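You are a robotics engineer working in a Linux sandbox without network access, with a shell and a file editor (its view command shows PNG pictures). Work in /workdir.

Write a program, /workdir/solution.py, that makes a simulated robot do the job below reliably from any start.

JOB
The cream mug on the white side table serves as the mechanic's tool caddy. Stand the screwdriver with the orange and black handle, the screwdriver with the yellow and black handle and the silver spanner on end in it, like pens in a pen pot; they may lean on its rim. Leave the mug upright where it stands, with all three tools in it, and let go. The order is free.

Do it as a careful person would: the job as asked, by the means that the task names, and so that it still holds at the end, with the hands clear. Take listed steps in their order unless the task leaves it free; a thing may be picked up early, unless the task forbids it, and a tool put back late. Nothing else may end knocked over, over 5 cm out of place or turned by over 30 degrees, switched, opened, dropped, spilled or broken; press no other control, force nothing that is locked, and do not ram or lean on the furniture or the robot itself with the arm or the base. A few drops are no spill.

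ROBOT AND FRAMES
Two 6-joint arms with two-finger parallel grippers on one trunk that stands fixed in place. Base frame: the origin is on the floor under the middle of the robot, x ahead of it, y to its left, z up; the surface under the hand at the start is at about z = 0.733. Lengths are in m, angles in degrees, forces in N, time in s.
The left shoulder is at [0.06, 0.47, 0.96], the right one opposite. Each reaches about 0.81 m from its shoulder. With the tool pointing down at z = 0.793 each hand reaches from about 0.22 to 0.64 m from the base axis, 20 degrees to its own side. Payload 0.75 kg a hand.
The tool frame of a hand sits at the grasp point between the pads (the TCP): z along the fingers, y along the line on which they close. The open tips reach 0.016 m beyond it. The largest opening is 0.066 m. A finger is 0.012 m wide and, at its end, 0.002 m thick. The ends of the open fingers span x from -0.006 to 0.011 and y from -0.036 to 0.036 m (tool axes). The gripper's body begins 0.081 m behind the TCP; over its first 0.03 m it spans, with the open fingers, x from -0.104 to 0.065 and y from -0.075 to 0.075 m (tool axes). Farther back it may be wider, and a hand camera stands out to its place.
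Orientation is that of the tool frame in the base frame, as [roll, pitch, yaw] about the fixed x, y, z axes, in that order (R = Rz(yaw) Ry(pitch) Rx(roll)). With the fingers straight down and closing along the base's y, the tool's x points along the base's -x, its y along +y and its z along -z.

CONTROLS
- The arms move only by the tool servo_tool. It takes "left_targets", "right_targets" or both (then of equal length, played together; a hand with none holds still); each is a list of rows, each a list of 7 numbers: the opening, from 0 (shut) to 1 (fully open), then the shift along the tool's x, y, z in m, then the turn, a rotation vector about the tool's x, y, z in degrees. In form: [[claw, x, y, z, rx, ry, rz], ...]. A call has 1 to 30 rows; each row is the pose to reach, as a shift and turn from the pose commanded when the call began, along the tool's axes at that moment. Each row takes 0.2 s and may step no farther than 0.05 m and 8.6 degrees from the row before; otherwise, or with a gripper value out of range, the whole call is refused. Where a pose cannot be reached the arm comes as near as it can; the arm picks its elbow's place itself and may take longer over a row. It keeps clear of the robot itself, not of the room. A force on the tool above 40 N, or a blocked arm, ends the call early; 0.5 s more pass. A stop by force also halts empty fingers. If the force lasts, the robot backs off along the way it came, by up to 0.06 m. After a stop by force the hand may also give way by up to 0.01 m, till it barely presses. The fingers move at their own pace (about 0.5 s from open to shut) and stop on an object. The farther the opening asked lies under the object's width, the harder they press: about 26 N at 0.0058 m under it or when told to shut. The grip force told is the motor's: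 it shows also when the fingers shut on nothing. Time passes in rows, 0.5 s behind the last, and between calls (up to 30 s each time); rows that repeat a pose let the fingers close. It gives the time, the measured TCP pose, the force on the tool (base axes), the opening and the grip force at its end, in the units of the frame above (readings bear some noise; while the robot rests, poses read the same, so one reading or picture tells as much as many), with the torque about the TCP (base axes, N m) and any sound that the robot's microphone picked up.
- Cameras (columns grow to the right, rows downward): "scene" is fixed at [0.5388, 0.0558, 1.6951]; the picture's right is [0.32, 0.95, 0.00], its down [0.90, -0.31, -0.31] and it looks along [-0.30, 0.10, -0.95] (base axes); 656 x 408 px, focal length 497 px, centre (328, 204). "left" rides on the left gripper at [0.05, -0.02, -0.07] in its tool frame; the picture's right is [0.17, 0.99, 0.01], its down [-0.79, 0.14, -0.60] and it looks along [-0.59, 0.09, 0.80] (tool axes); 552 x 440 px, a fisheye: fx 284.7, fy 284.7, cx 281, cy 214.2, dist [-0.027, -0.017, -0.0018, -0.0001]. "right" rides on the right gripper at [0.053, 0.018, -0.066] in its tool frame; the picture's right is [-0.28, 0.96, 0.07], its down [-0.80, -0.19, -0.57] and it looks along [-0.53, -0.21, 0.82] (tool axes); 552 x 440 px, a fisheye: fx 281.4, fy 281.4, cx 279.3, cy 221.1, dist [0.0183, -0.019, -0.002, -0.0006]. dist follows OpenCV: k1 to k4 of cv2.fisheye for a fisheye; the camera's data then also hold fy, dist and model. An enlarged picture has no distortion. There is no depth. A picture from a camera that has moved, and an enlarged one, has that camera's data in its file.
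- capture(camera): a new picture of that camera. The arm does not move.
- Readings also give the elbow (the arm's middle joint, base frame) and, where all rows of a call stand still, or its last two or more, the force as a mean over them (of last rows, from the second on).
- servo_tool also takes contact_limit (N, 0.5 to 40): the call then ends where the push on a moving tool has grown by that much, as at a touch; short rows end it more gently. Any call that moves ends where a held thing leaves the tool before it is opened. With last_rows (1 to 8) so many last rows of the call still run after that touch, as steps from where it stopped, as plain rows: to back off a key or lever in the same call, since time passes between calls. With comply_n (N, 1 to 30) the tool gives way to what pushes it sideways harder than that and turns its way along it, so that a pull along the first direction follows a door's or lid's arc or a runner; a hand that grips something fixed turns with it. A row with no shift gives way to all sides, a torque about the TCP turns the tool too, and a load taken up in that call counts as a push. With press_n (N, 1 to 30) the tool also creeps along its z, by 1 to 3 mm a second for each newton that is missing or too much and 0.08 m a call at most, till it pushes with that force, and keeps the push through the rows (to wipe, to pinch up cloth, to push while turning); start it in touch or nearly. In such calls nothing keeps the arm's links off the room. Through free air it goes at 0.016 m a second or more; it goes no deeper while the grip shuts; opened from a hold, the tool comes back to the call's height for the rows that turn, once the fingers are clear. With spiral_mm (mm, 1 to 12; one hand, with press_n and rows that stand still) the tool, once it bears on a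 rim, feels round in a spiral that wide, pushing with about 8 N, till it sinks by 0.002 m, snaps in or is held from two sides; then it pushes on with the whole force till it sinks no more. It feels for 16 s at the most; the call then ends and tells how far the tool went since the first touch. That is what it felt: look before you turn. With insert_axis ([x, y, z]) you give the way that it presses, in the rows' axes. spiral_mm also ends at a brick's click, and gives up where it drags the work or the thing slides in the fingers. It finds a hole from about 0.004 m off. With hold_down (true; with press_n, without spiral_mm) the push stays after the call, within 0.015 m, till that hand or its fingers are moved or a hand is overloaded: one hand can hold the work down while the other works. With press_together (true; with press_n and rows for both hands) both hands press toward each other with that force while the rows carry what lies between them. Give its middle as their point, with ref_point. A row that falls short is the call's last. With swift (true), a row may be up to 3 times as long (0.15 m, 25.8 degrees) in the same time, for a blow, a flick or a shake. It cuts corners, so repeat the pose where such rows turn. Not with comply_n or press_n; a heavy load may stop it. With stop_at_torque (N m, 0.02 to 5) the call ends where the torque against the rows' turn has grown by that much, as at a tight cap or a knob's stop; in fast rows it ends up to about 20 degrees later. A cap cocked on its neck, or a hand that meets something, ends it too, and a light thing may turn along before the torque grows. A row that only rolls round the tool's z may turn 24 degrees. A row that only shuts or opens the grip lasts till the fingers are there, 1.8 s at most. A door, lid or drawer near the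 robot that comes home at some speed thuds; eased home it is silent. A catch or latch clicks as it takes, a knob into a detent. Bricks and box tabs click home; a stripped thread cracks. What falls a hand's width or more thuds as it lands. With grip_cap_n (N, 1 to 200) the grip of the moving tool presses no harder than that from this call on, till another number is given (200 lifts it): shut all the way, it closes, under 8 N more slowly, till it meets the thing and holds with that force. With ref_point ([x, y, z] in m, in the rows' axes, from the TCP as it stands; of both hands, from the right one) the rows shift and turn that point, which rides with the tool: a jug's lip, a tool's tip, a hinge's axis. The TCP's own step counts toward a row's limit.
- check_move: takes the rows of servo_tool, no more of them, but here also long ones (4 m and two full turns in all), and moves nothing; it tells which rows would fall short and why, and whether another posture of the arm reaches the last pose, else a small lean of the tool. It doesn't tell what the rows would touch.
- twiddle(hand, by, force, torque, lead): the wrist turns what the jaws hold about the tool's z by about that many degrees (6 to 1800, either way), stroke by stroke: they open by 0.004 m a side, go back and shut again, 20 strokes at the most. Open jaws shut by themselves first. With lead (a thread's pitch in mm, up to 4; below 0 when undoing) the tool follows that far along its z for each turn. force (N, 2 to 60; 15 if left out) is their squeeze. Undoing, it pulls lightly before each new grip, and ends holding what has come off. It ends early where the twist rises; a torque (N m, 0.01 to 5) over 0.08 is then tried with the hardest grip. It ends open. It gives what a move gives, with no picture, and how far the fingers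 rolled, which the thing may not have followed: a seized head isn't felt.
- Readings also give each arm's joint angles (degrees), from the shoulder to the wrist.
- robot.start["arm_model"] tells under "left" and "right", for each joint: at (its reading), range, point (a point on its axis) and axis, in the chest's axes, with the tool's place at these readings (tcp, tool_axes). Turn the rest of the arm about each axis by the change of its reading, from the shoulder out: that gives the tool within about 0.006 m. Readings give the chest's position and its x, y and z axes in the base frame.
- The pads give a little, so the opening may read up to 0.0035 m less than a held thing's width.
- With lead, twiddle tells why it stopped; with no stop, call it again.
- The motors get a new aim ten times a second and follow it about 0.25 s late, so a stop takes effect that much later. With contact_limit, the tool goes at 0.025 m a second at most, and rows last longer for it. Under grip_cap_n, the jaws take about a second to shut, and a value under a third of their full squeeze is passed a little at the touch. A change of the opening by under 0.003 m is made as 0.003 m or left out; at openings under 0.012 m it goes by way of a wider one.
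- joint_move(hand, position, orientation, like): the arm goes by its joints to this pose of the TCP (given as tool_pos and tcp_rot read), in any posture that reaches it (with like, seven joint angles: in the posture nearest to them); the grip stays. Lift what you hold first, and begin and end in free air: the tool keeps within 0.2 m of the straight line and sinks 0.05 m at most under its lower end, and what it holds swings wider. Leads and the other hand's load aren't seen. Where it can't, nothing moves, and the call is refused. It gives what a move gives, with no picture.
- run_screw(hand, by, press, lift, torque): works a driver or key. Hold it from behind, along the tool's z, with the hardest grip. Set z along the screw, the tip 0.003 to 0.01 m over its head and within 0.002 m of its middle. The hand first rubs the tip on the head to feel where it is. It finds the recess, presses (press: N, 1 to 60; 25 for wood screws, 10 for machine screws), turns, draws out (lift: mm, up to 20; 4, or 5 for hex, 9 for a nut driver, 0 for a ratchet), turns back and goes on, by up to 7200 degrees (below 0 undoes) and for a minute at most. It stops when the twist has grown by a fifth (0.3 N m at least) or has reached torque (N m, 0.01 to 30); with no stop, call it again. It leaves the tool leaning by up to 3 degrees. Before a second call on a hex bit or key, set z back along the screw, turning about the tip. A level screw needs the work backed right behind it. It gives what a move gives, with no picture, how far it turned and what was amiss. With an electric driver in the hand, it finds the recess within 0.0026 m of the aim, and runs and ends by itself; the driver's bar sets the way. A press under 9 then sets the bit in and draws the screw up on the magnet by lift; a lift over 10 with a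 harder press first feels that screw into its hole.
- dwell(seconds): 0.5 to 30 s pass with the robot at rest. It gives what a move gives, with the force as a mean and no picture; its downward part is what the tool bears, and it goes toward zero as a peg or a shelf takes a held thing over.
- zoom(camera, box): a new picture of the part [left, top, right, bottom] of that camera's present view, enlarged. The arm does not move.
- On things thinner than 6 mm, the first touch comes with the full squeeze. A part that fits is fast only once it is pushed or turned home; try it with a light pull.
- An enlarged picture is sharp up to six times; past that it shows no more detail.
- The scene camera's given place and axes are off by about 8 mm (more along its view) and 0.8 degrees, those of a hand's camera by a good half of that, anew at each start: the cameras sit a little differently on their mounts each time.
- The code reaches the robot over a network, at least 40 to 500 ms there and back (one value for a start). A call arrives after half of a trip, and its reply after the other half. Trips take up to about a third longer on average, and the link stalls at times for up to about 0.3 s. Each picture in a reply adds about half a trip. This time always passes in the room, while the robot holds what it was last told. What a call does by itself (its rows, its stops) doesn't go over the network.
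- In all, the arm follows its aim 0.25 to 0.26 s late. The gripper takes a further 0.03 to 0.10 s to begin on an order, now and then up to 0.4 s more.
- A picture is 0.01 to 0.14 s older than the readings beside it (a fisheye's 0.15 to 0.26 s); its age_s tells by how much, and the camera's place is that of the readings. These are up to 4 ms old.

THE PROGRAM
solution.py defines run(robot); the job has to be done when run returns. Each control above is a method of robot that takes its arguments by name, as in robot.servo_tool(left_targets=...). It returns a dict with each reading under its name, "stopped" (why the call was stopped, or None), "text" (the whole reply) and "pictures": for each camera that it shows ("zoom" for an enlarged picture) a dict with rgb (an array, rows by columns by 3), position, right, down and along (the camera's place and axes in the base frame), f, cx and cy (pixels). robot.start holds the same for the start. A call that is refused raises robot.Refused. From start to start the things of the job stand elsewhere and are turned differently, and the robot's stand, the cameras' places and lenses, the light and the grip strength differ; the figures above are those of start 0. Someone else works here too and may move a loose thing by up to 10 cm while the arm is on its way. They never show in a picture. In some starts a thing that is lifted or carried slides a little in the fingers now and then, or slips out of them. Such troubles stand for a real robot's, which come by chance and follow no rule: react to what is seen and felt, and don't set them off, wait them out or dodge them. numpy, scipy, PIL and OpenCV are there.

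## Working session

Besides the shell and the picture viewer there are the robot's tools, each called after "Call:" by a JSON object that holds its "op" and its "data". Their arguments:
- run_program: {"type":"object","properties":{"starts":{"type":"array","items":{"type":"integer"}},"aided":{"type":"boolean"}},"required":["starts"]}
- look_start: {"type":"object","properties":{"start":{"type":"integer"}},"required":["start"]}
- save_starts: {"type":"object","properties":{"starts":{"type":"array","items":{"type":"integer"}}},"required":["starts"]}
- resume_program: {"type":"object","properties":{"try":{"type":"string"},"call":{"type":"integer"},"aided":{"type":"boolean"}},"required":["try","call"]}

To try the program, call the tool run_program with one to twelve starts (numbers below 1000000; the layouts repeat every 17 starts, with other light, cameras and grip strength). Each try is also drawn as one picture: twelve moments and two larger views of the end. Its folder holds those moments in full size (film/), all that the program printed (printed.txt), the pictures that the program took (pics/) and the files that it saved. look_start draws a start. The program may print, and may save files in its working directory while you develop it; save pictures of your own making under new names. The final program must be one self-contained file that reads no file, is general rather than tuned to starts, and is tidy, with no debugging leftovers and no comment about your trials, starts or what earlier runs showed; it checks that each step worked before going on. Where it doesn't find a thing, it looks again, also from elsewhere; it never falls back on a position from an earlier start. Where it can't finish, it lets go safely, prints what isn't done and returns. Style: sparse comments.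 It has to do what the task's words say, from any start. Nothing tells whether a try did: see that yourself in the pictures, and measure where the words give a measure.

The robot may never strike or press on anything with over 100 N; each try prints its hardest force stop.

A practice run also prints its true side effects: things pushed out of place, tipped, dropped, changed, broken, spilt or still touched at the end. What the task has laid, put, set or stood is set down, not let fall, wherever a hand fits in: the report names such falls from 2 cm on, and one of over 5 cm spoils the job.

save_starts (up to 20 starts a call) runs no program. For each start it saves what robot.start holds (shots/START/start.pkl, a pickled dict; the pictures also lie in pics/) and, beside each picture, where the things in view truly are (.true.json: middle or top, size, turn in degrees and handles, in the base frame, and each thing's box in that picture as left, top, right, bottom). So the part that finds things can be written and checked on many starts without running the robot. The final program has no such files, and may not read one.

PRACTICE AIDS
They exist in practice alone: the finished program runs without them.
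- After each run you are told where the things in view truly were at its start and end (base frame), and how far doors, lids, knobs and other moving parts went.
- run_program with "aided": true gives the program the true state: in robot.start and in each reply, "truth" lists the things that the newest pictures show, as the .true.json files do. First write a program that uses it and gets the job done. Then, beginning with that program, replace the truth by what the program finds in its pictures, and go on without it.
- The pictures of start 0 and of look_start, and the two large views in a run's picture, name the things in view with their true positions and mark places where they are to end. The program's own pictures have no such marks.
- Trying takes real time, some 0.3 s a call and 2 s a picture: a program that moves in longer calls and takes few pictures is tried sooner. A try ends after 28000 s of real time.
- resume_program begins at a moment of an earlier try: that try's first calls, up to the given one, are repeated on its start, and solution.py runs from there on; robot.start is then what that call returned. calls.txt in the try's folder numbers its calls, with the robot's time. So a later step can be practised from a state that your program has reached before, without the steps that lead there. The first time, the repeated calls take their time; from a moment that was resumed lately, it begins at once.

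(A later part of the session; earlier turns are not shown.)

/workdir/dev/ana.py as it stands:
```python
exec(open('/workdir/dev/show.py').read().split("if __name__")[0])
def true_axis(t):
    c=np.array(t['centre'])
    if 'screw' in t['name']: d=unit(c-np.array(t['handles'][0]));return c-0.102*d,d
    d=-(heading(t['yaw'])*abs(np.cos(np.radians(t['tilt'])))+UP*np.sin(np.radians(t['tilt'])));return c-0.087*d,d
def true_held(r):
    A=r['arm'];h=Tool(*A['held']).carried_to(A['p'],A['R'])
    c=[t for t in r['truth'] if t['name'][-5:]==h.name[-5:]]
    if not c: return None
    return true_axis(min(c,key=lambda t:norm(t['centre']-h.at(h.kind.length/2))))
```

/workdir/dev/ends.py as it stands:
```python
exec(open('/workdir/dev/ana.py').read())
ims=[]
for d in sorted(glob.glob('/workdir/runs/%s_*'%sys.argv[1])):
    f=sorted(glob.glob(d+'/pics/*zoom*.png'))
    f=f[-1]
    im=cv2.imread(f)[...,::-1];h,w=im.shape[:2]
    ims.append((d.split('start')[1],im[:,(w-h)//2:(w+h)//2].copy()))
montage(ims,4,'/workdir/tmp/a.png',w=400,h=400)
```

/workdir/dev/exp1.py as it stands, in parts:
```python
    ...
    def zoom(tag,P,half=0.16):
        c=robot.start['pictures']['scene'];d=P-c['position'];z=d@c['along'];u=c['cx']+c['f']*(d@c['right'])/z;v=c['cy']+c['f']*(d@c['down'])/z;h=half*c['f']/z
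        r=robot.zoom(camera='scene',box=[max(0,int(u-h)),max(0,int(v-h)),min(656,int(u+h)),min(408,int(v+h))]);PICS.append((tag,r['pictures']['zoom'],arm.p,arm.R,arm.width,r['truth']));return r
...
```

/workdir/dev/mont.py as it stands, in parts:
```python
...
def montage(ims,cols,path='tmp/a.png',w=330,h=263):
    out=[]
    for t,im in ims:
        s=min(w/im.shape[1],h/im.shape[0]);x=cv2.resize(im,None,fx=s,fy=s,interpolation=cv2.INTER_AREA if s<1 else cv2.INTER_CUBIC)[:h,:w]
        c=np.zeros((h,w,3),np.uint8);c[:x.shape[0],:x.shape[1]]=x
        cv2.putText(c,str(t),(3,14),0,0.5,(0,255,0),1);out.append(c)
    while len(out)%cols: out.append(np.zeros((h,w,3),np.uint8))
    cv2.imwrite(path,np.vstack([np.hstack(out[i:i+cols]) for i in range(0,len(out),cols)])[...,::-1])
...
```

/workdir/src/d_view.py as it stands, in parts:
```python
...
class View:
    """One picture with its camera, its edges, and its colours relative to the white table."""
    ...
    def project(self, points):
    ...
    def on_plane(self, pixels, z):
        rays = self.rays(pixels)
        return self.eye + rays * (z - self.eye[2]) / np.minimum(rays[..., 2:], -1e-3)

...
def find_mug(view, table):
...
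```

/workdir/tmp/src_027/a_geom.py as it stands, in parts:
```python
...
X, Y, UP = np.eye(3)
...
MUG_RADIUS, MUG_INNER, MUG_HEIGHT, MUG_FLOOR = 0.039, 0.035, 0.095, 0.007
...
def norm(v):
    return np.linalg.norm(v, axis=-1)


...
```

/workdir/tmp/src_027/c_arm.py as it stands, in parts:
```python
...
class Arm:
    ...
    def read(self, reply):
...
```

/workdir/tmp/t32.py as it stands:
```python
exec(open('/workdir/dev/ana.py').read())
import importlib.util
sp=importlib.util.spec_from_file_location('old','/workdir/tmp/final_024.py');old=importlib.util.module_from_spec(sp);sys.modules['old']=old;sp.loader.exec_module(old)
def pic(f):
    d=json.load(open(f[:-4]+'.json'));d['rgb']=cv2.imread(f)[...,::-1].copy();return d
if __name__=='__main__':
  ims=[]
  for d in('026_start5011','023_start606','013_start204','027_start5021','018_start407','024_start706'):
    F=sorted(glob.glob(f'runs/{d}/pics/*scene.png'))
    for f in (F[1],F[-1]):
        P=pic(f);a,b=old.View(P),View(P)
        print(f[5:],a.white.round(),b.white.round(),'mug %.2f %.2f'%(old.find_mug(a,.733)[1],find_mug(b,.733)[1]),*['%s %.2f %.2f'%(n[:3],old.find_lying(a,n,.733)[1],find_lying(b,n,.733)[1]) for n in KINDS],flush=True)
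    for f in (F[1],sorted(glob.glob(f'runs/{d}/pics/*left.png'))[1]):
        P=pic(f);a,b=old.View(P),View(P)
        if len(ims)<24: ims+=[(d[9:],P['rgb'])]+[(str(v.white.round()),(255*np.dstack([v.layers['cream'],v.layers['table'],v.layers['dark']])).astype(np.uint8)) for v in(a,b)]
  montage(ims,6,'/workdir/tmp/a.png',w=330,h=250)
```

Call:
{"op": "run_program", "data": {"starts": [81012,81013,81014,81015,81016,81017,81018,81019,81020,81021,81022,81023]}}

```text
start 81012: the program ran to its end; ended at 251 s after 120 calls; force stops 0; side effects: none; picture: runs/031_start81012/film.png
truly, at the start (base frame, m): cross screwdriver middle [0.225, 0.154, 0.742], turned 83.0 degrees; rod pot top [0.427, 0.211, 0.734], turned -57.0 degrees; cross screwdriver middle [0.518, -0.014, 0.742], turned -50.0 degrees; spanner middle [0.485, 0.348, 0.731], turned -130.0 degrees; mug middle [0.436, 0.196, 0.774], turned -57.0 degrees
truly, at the end (base frame, m): cross screwdriver middle [0.444, 0.211, 0.824], turned 179.0 degrees; rod pot top [0.427, 0.211, 0.734], turned -56.0 degrees; cross screwdriver middle [0.404, 0.213, 0.823], turned -47.0 degrees; spanner middle [0.446, 0.221, 0.807], turned 34.0 degrees
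Setback: the spanner is not where it was
All three tools stand in the mug.

start 81013: the program ran to its end; ended at 253 s after 136 calls; force stops 0; side effects: none; picture: runs/031_start81013/film.png
truly, at the start (base frame, m): cross screwdriver middle [0.32, 0.052, 0.746], turned -47.0 degrees; rod pot top [0.49, 0.22, 0.738], turned -11.0 degrees; cross screwdriver middle [0.469, -0.092, 0.746], turned -93.0 degrees; spanner middle [0.488, 0.429, 0.735], turned 86.0 degrees; mug middle [0.508, 0.217, 0.778], turned -11.0 degrees
truly, at the end (base frame, m): cross screwdriver middle [0.508, 0.219, 0.828], turned 163.0 degrees; rod pot top [0.49, 0.22, 0.738], turned -11.0 degrees; cross screwdriver middle [0.494, 0.243, 0.828], turned -118.0 degrees; spanner middle [0.486, 0.2, 0.811], turned -107.0 degrees
Setback: stopped in row 4 (left hand): the held thing left the tool; the commanded pose is now the measured one
Setback: stopped in row 5 (right hand): the held thing left the tool; the commanded pose is now the measured one
Setback: stopped in row 5 (right hand): the held thing left the tool; the commanded pose is now the measured one
All three tools stand in the mug.

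start 81014: the program ran to its end; ended at 512 s after 246 calls; force stops 0; side effects: none; picture: runs/031_start81014/film.png
truly, at the start (base frame, m): cross screwdriver middle [0.296, -0.032, 0.744], turned -117.0 degrees; cross screwdriver middle [0.481, -0.091, 0.744], turned -35.0 degrees; spanner middle [0.418, 0.246, 0.733], turned 121.0 degrees; mug middle [0.56, 0.107, 0.776], turned 51.0 degrees
truly, at the end (base frame, m): cross screwdriver middle [0.546, 0.089, 0.826], turned -138.0 degrees; cross screwdriver middle [0.524, 0.061, 0.826], turned 93.0 degrees; spanner middle [0.533, 0.1, 0.813], turned 47.0 degrees
Setback: stopped in row 6 (left hand): the held thing left the tool; the commanded pose is now the measured one
Setback: the spanner is not where it was
Setback: stopped in row 4 (left hand): the held thing left the tool; the commanded pose is now the measured one
Setback: stopped in row 8 (left hand): the held thing left the tool; the commanded pose is now the measured one
Setback: stopped in row 5 (left hand): the held thing left the tool; the commanded pose is now the measured one
Setback: stopped in row 5 (left hand): the held thing left the tool; the commanded pose is now the measured one
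Setback: the orange screwdriver lies askew in the fingers
All three tools stand in the mug.

start 81015: the program ran to its end; ended at 331 s after 182 calls; force stops 0; side effects: none; picture: runs/031_start81015/film.png
truly, at the start (base frame, m): cross screwdriver middle [0.297, 0.096, 0.742], turned -55.0 degrees; rod pot top [0.309, 0.283, 0.734], turned 180.0 degrees; cross screwdriver middle [0.509, 0.047, 0.742], turned 157.0 degrees; spanner middle [0.325, 0.439, 0.731], turned -12.0 degrees; mug middle [0.291, 0.284, 0.774], turned 180.0 degrees
truly, at the end (base frame, m): cross screwdriver middle [0.29, 0.265, 0.82], turned 70.0 degrees; rod pot top [0.308, 0.283, 0.734], turned -179.0 degrees; cross screwdriver middle [0.298, 0.291, 0.826], turned -21.0 degrees; spanner middle [0.325, 0.296, 0.807], turned 38.0 degrees
Setback: stopped in row 16 (left hand): the held thing left the tool; the commanded pose is now the measured one
Setback: stopped in row 4 (left hand): the held thing left the tool; the commanded pose is now the measured one
Setback: stopped in row 5 (left hand): the held thing left the tool; the commanded pose is now the measured one
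Setback: the yellow screwdriver is not where it was
All three tools stand in the mug.

start 81016: the program ran to its end; ended at 278 s after 136 calls; force stops 0; side effects: none; picture: runs/031_start81016/film.png
truly, at the start (base frame, m): cross screwdriver middle [0.417, -0.072, 0.745], turned 82.0 degrees; rod pot top [0.423, 0.27, 0.737], turned 144.0 degrees; cross screwdriver middle [0.517, -0.065, 0.745], turned -96.0 degrees; spanner middle [0.591, 0.462, 0.734], turned 175.0 degrees; mug middle [0.408, 0.28, 0.777], turned 144.0 degrees
truly, at the end (base frame, m): cross screwdriver middle [0.439, 0.264, 0.827], turned 165.0 degrees; rod pot top [0.423, 0.27, 0.737], turned 144.0 degrees; cross screwdriver middle [0.412, 0.279, 0.831], turned 14.0 degrees; spanner middle [0.417, 0.249, 0.81], turned -115.0 degrees
Setback: the orange screwdriver is not where it was
All three tools stand in the mug.

start 81017: the program ran to its end; ended at 288 s after 140 calls; force stops 0; side effects: none; picture: runs/031_start81017/film.png
truly, at the start (base frame, m): cross screwdriver middle [0.288, 0.026, 0.75], turned 113.0 degrees; rod pot top [0.492, 0.148, 0.742], turned -100.0 degrees; cross screwdriver middle [0.537, -0.01, 0.75], turned 179.0 degrees; spanner middle [0.504, 0.251, 0.738], turned -14.0 degrees; mug middle [0.489, 0.13, 0.782], turned -100.0 degrees
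truly, at the end (base frame, m): cross screwdriver middle [0.482, 0.133, 0.832], turned 70.0 degrees; cross screwdriver middle [0.472, 0.17, 0.833], turned -7.0 degrees; spanner middle [0.513, 0.147, 0.814], turned 1.0 degrees
Setback: the spanner is not where it was
All three tools stand in the mug.

start 81018: the program ran to its end; ended at 239 s after 122 calls; force stops 0; side effects: none; picture: runs/031_start81018/film.png
truly, at the start (base frame, m): cross screwdriver middle [0.266, -0.005, 0.756], turned 170.0 degrees; rod pot top [0.24, 0.229, 0.748], turned 29.0 degrees; cross screwdriver middle [0.546, 0.031, 0.756], turned 41.0 degrees; spanner middle [0.528, 0.366, 0.745], turned -43.0 degrees; mug middle [0.255, 0.237, 0.788], turned 29.0 degrees
truly, at the end (base frame, m): cross screwdriver middle [0.257, 0.223, 0.838], turned 147.0 degrees; rod pot top [0.24, 0.229, 0.748], turned 28.0 degrees; cross screwdriver middle [0.23, 0.259, 0.839], turned -17.0 degrees; spanner middle [0.244, 0.208, 0.821], turned -89.0 degrees
Setback: the spanner is not where it was
All three tools stand in the mug.

start 81019: the program ran to its end; ended at 233 s after 108 calls; force stops 0; side effects: none; picture: runs/031_start81019/film.png
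truly, at the start (base frame, m): cross screwdriver middle [0.349, -0.056, 0.755], turned -88.0 degrees; rod pot top [0.338, 0.249, 0.747], turned 137.0 degrees; cross screwdriver middle [0.539, -0.004, 0.755], turned 41.0 degrees; spanner middle [0.518, 0.192, 0.744], turned 151.0 degrees; mug middle [0.325, 0.261, 0.787], turned 137.0 degrees
truly, at the end (base frame, m): cross screwdriver middle [0.353, 0.241, 0.837], turned 145.0 degrees; rod pot top [0.338, 0.249, 0.747], turned 137.0 degrees; cross screwdriver middle [0.323, 0.267, 0.837], turned -4.0 degrees; spanner middle [0.33, 0.229, 0.819], turned -117.0 degrees
All three tools stand in the mug.

start 81020: the program ran to its end; ended at 208 s after 109 calls; force stops 0; side effects: none; picture: runs/031_start81020/film.png
truly, at the start (base frame, m): cross screwdriver middle [0.259, 0.054, 0.757], turned -85.0 degrees; rod pot top [0.305, 0.235, 0.749], turned 83.0 degrees; cross screwdriver middle [0.58, 0.061, 0.757], turned -52.0 degrees; spanner middle [0.464, 0.455, 0.746], turned -2.0 degrees; mug middle [0.307, 0.253, 0.789], turned 83.0 degrees
truly, at the end (base frame, m): cross screwdriver middle [0.296, 0.22, 0.838], turned 57.0 degrees; rod pot top [0.305, 0.235, 0.749], turned 83.0 degrees; cross screwdriver middle [0.295, 0.243, 0.842], turned -5.0 degrees; spanner middle [0.315, 0.216, 0.822], turned -50.0 degrees
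All three tools stand in the mug.

start 81021: the program ran to its end; ended at 392 s after 190 calls; force stops 0; side effects: none; picture: runs/031_start81021/film.png
truly, at the start (base frame, m): cross screwdriver middle [0.379, -0.066, 0.756], turned 103.0 degrees; rod pot top [0.468, 0.215, 0.747], turned -177.0 degrees; cross screwdriver middle [0.507, -0.157, 0.756], turned 79.0 degrees; spanner middle [0.522, 0.356, 0.744], turned 24.0 degrees; mug middle [0.45, 0.214, 0.788], turned -177.0 degrees
truly, at the end (base frame, m): cross screwdriver middle [0.485, 0.216, 0.837], turned -171.0 degrees; rod pot top [0.468, 0.214, 0.747], turned -177.0 degrees; cross screwdriver middle [0.446, 0.219, 0.838], turned 34.0 degrees; spanner middle [0.478, 0.195, 0.82], turned -70.0 degrees
Setback: stopped in row 5 (left hand): the held thing left the tool; the commanded pose is now the measured one
Setback: stopped in row 5 (left hand): the held thing left the tool; the commanded pose is now the measured one
Setback: stopped in row 4 (left hand): the held thing left the tool; the commanded pose is now the measured one
All three tools stand in the mug.

start 81022: the program ran to its end; ended at 412 s after 199 calls; force stops 0; side effects: none; picture: runs/031_start81022/film.png
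truly, at the start (base frame, m): cross screwdriver middle [0.399, -0.02, 0.749], turned -167.0 degrees; rod pot top [0.405, 0.3, 0.74], turned 152.0 degrees; cross screwdriver middle [0.506, 0.2, 0.749], turned 164.0 degrees; spanner middle [0.319, 0.448, 0.737], turned 143.0 degrees; mug middle [0.389, 0.308, 0.781], turned 152.0 degrees
truly, at the end (base frame, m): cross screwdriver middle [0.422, 0.312, 0.832], turned -167.0 degrees; rod pot top [0.405, 0.3, 0.74], turned 152.0 degrees; cross screwdriver middle [0.388, 0.306, 0.831], turned 2.0 degrees; spanner middle [0.398, 0.28, 0.813], turned -113.0 degrees
Setback: stopped in row 7 (left hand): the held thing left the tool; the commanded pose is now the measured one
Setback: stopped in row 5 (right hand): the held thing left the tool; the commanded pose is now the measured one
Setback: the orange screwdriver lies askew in the fingers
Setback: stopped in row 5 (left hand): the held thing left the tool; the commanded pose is now the measured one
All three tools stand in the mug.

start 81023: the program ran to its end; ended at 212 s after 110 calls; force stops 0; side effects: none; picture: runs/031_start81023/film.png
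truly, at the start (base frame, m): cross screwdriver middle [0.371, -0.106, 0.747], turned -81.0 degrees; rod pot top [0.573, 0.155, 0.739], turned -100.0 degrees; cross screwdriver middle [0.462, -0.047, 0.747], turned 84.0 degrees; spanner middle [0.452, 0.319, 0.735], turned -53.0 degrees; mug middle [0.57, 0.137, 0.779], turned -100.0 degrees
truly, at the end (base frame, m): cross screwdriver middle [0.558, 0.143, 0.829], turned 62.0 degrees; rod pot top [0.572, 0.155, 0.739], turned -98.0 degrees; cross screwdriver middle [0.554, 0.164, 0.83], turned 14.0 degrees; spanner middle [0.594, 0.158, 0.812], turned 25.0 degrees
All three tools stand in the mug.
```

```bash
cd /workdir && md5sum solution.py && python dev/ends.py 030 && cp tmp/a.png tmp/e030.png; N=$(ls runs | grep start81023 | tail -1 | cut -c1-3); echo $N; python dev/ends.py $N && cp tmp/a.png tmp/e031.png
```

```text
5802673e9ec34478f7a16276e4321442  solution.py
031
```

View /workdir/tmp/e030.png

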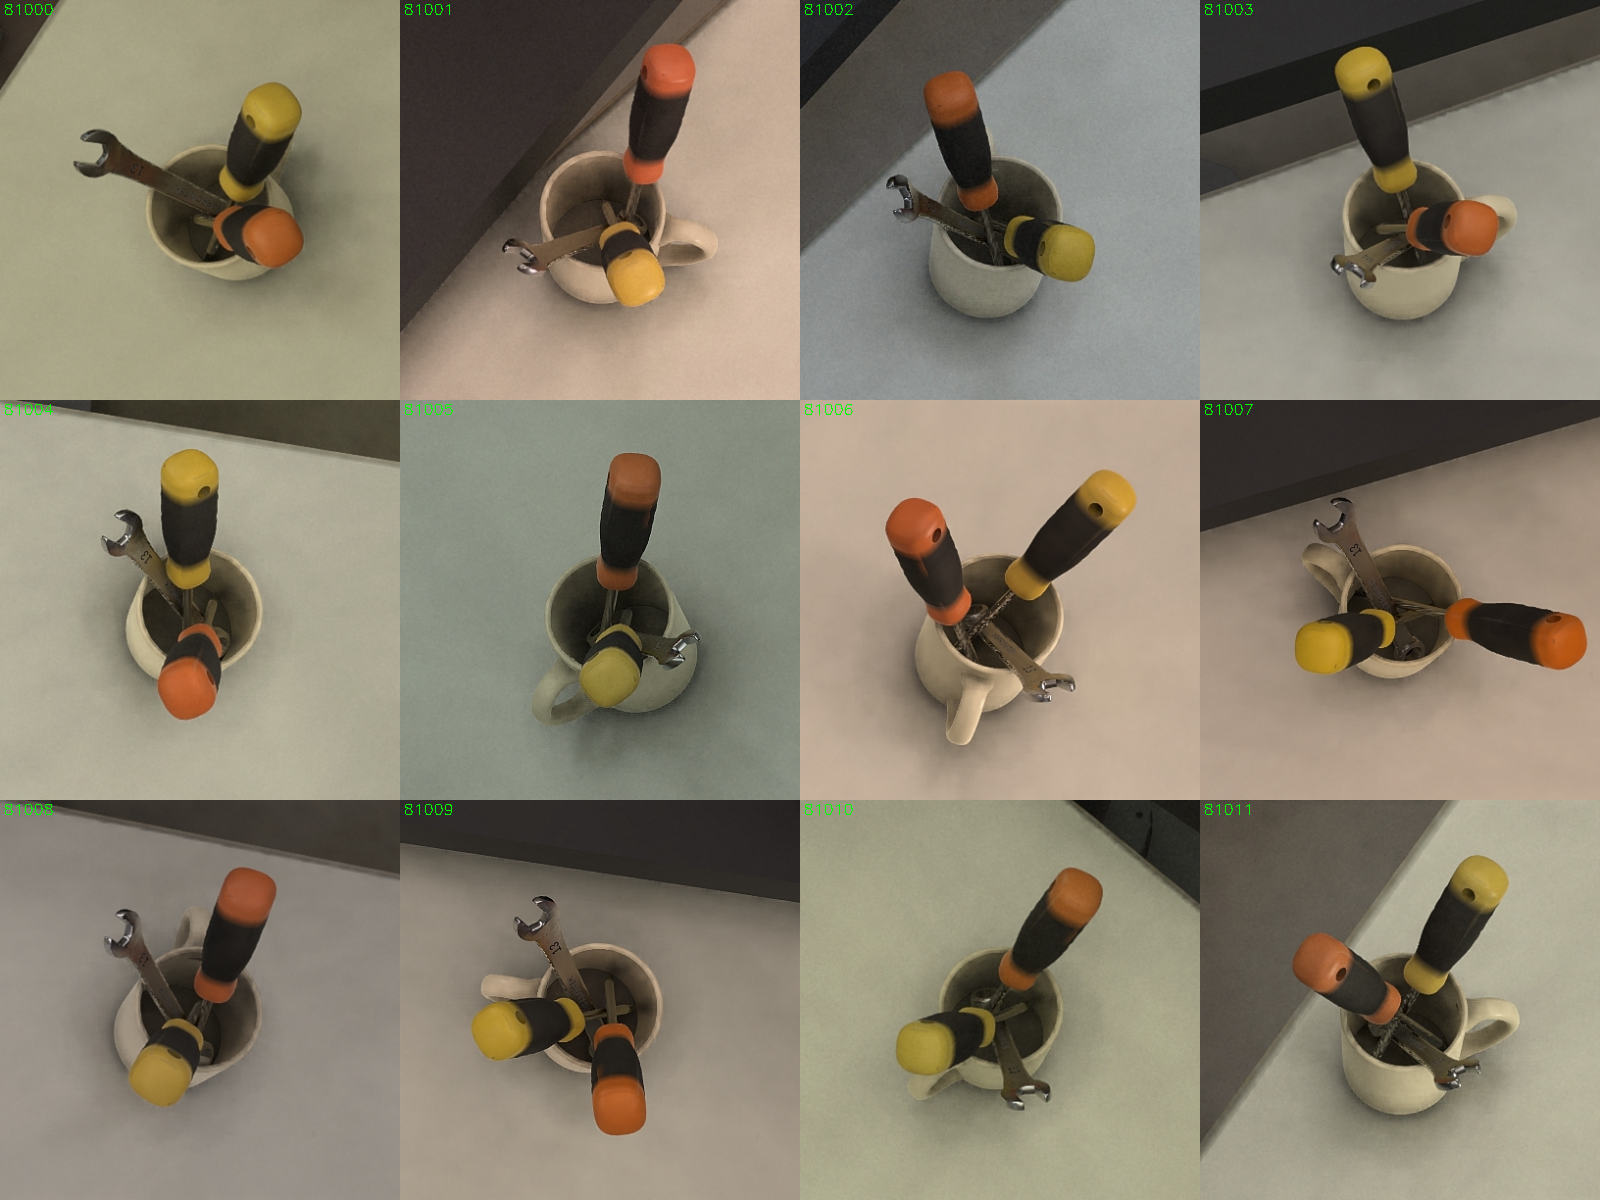

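View /workdir/tmp/e031.png

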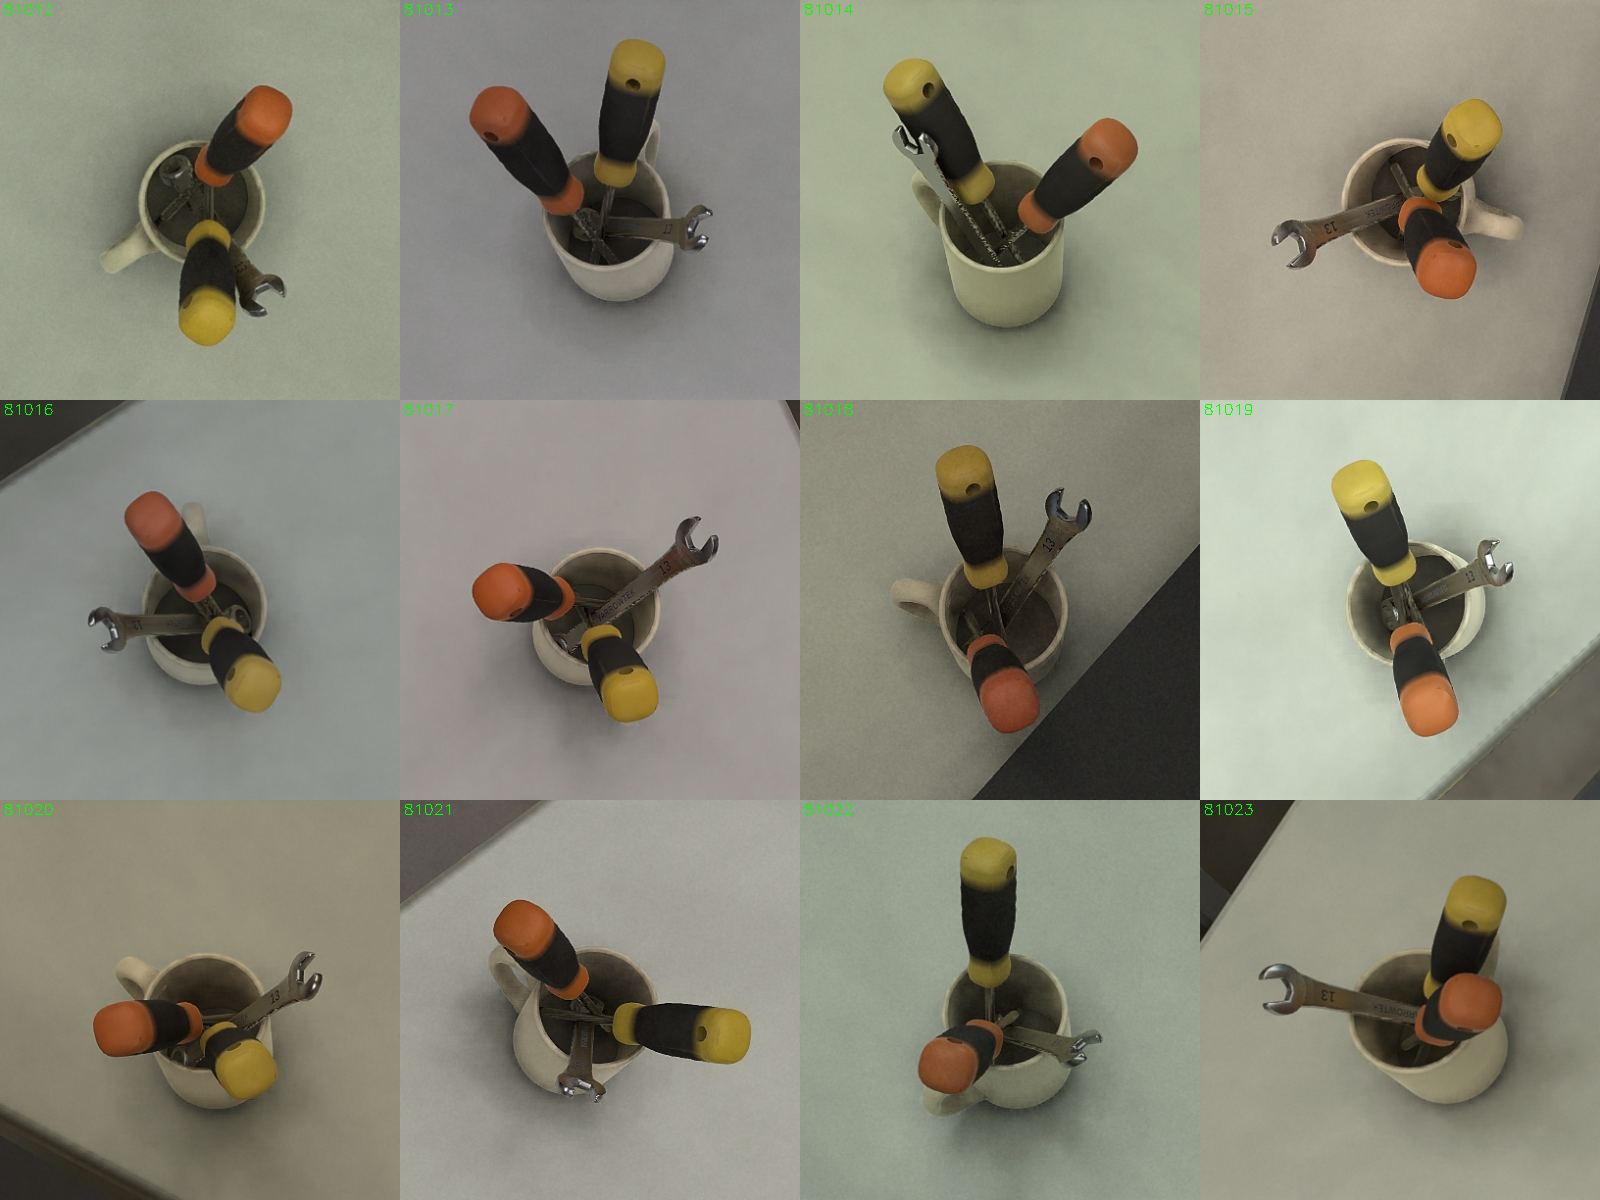

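```bash
cd /workdir && cat > tmp/t35.py <<'P'
__name__='x';exec(open('/workdir/tmp/t32.py').read())
def rim(f):
    v=View(pic(f));m,val=find_mug(v,.733);return v.on_plane(v.project(m+MUG_HEIGHT*UP),.733+MUG_HEIGHT)[:2],val
n=t=0
for d in sorted(glob.glob('runs/03[01]_*')):
    F=sorted(glob.glob(d+'/pics/*scene.png'));a,b=rim(F[1]),rim(F[-1]);s=open(d+'/printed.txt').read();k=s.count('left the tool')+s.count('slipped out');n+=k;t+=k>0
    print(d[14:],'shift %.1f mm'%(1000*norm(a[0]-b[0])),'(%.2f %.2f)'%(a[1],b[1]),'slips',k,'askew',s.count('askew'),'moved',s.count('not where'),flush=True)
print(n,'slips in',t)
d='runs/031_start81014';F=sorted(glob.glob(d+'/pics/*scene.png'))[1:];a=rim(F[0])[0]
for f in F: print(f[-13:],(1000*(rim(f)[0]-a)).round())
print(*[f.split('/')[-1][:-4] for f in sorted(glob.glob(d+'/pics/*.png'))])
montage([(f[-12:-4],pic(f)['rgb']) for f in sorted(glob.glob(d+'/pics/*zoom.png'))],5,'/workdir/tmp/a.png',w=390,h=250)
P
python tmp/t35.py
```

```text
81000 shift 0.4 mm (0.85 0.46) slips 0 askew 0 moved 0
81001 shift 0.2 mm (0.79 0.54) slips 2 askew 1 moved 0
81002 shift 0.6 mm (0.84 0.41) slips 1 askew 1 moved 0
81003 shift 1.6 mm (0.84 0.45) slips 3 askew 1 moved 1
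81004 shift 0.7 mm (0.82 0.46) slips 0 askew 0 moved 0
81005 shift 1.4 mm (0.84 0.55) slips 0 askew 0 moved 0
81006 shift 0.7 mm (0.81 0.40) slips 0 askew 0 moved 0
81007 shift 1.3 mm (0.85 0.47) slips 1 askew 0 moved 0
81008 shift 0.6 mm (0.85 0.54) slips 0 askew 0 moved 0
81009 shift 0.9 mm (0.80 0.44) slips 0 askew 0 moved 0
81010 shift 0.8 mm (0.85 0.56) slips 0 askew 0 moved 1
81011 shift 0.9 mm (0.85 0.36) slips 0 askew 0 moved 0
81012 shift 1.2 mm (0.79 0.55) slips 0 askew 0 moved 1
81013 shift 0.4 mm (0.85 0.42) slips 3 askew 0 moved 0
81014 shift 23.6 mm (0.84 0.47) slips 5 askew 1 moved 1
81015 shift 2.0 mm (0.70 0.49) slips 3 askew 0 moved 1
81016 shift 1.1 mm (0.84 0.50) slips 0 askew 0 moved 1
81017 shift 0.3 mm (0.84 0.56) slips 0 askew 0 moved 1
81018 shift 0.7 mm (0.70 0.37) slips 0 askew 0 moved 1
81019 shift 0.2 mm (0.72 0.52) slips 0 askew 0 moved 0
81020 shift 0.5 mm (0.82 0.46) slips 0 askew 0 moved 0
81021 shift 1.3 mm (0.83 0.39) slips 3 askew 0 moved 0
81022 shift 1.0 mm (0.83 0.49) slips 3 askew 1 moved 0
81023 shift 1.3 mm (0.79 0.41) slips 0 askew 0 moved 0
24 slips in 9
004_scene.png [0. 0.]
023_scene.png [-0. -0.]
034_scene.png [-0. -0.]
053_scene.png [-0.  0.]
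072_scene.png [-18. -20.]
091_scene.png [-17. -22.]
116_scene.png [-17. -22.]
156_scene.png [-17. -22.]
176_scene.png [-17. -22.]
199_scene.png [-17. -22.]
232_scene.png [-17. -23.]
251_scene.png [-17. -23.]
283_scene.png [-18. -15.]
000_left 000_right 000_scene 004_scene 005_zoom 008_left 011_left 019_left 023_scene 024_zoom 027_left 030_left 034_scene 035_zoom 038_left 041_left 049_left 053_scene 054_zoom 057_left 060_left 068_left 072_scene 073_zoom 076_left 079_left 091_scene 092_zoom 094_left 095_zoom 098_left 099_zoom 101_left 105_left 112_left 116_scene 117_zoom 119_left 120_zoom 122_left 123_zoom 126_left 129_left 136_left 138_left 142_left 145_left 149_left 156_scene 157_zoom 159_right 163_right 176_scene 177_zoom 179_left 182_left 189_left 191_left 199_scene 200_zoom 202_left 205_left 212_left 214_left 217_left 221_left 225_left 232_scene 233_zoom 235_left 238_left 251_scene 252_zoom 254_left 257_left 263_left 267_left 270_left 273_left 277_left 283_scene 284_zoom
```

View /workdir/tmp/a.png

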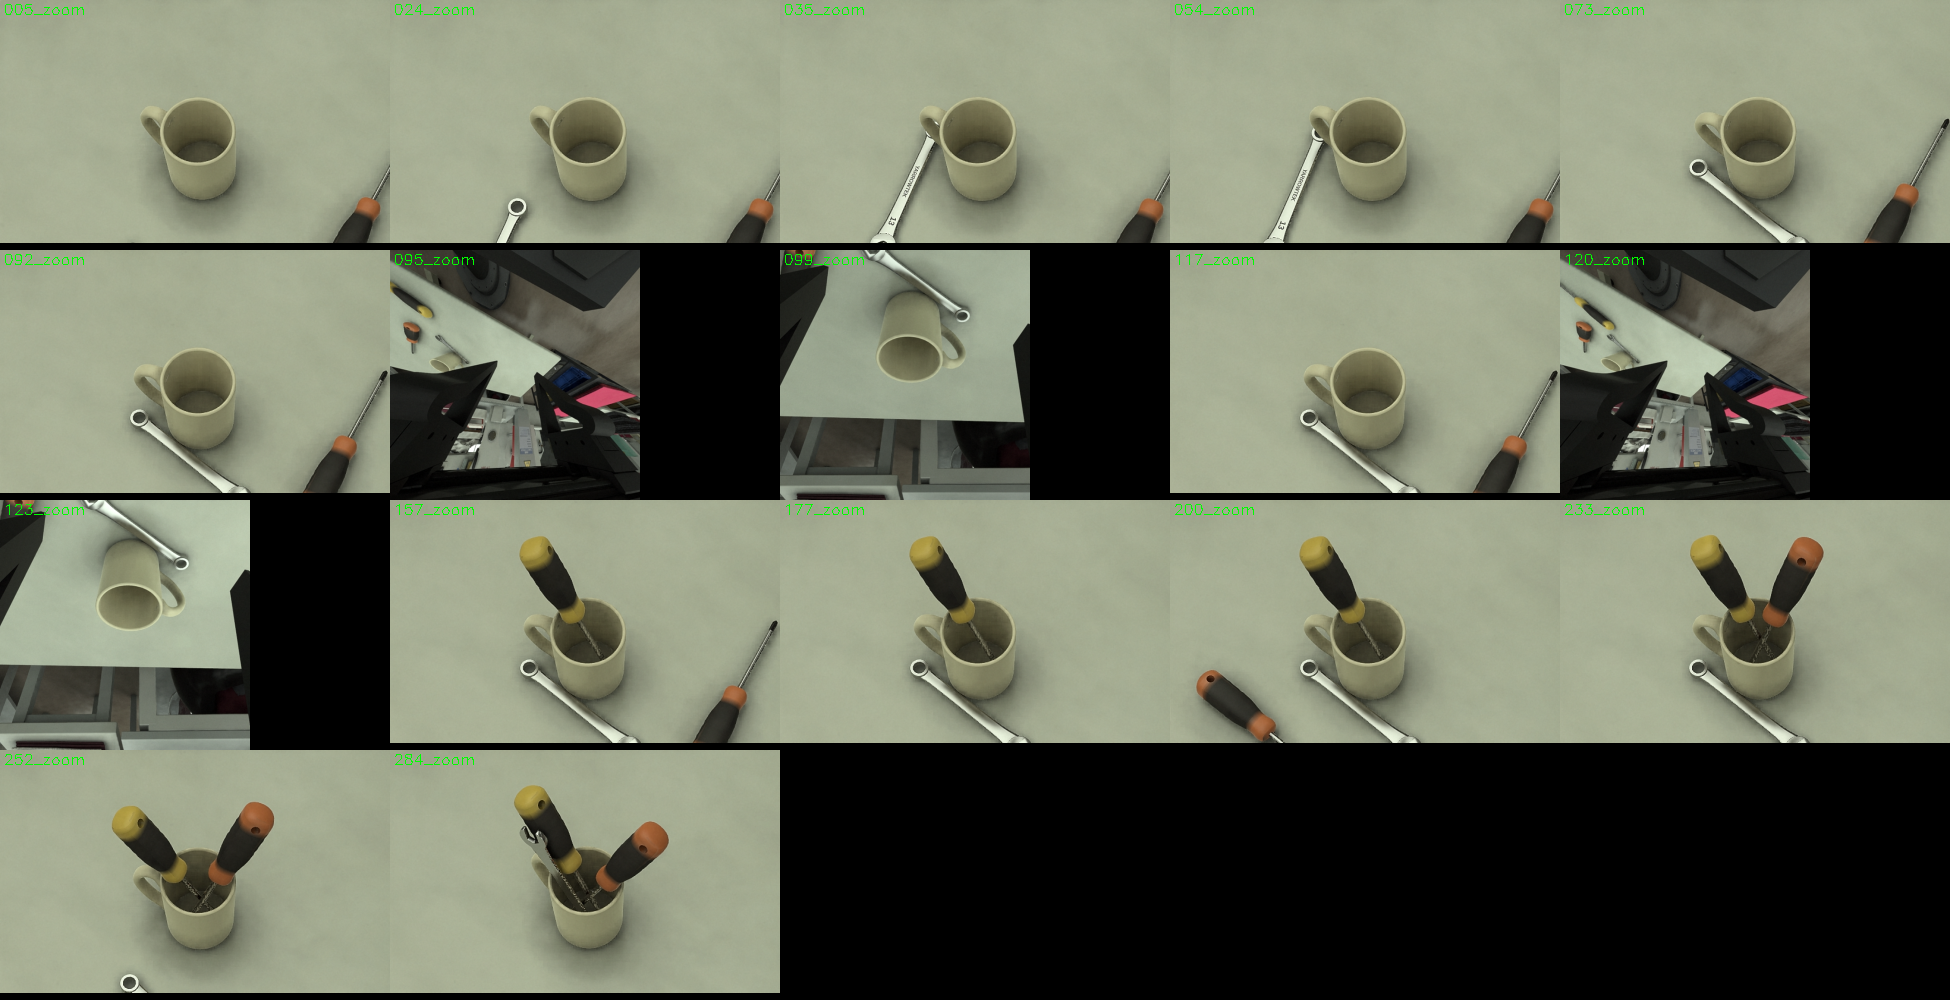

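```bash
cd /workdir && md5sum solution.py tmp/final_030.py && wc -l solution.py && python -c "import ast;ast.parse(open('solution.py').read());print('parses')" && grep -nE "open\(|imread|imwrite|pickle|np\.load|np\.save|truth|\.save\(" solution.py; grep -nE "^(import|from) " solution.py; grep -n "#" solution.py | head -60
```

```text
5802673e9ec34478f7a16276e4321442  solution.py
5802673e9ec34478f7a16276e4321442  tmp/final_030.py
1361 solution.py
parses
2:import itertools
3:from dataclasses import dataclass
5:import cv2
6:import numpy as np
7:from scipy.spatial.transform import Rotation
15:# Tighter than the joints' range: no stretched elbow and no straight wrist.
26:# ---------------------------------------------------------------- geometry
107:# ---------------------------------------------------------------- the things
286:# ---------------------------------------------------------------- the arms
369:        # Close to the shoulder the joints' friction passes for more force.
438:# ---------------------------------------------------------------- pictures
794:        # The spanner is faint in the mug: it must also lean on the rim and cover it there.
888:# ---------------------------------------------------------------- plans
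1029:        # Keep the tip off the spanner's flat, which would steer it into the mug's wall.
1082:# ---------------------------------------------------------------- the job
1173:        # Only the scene camera, with no fingers in its view, may discover the spanner in the mug.
1231:        # The pads have centred the tool and squared it up.
```

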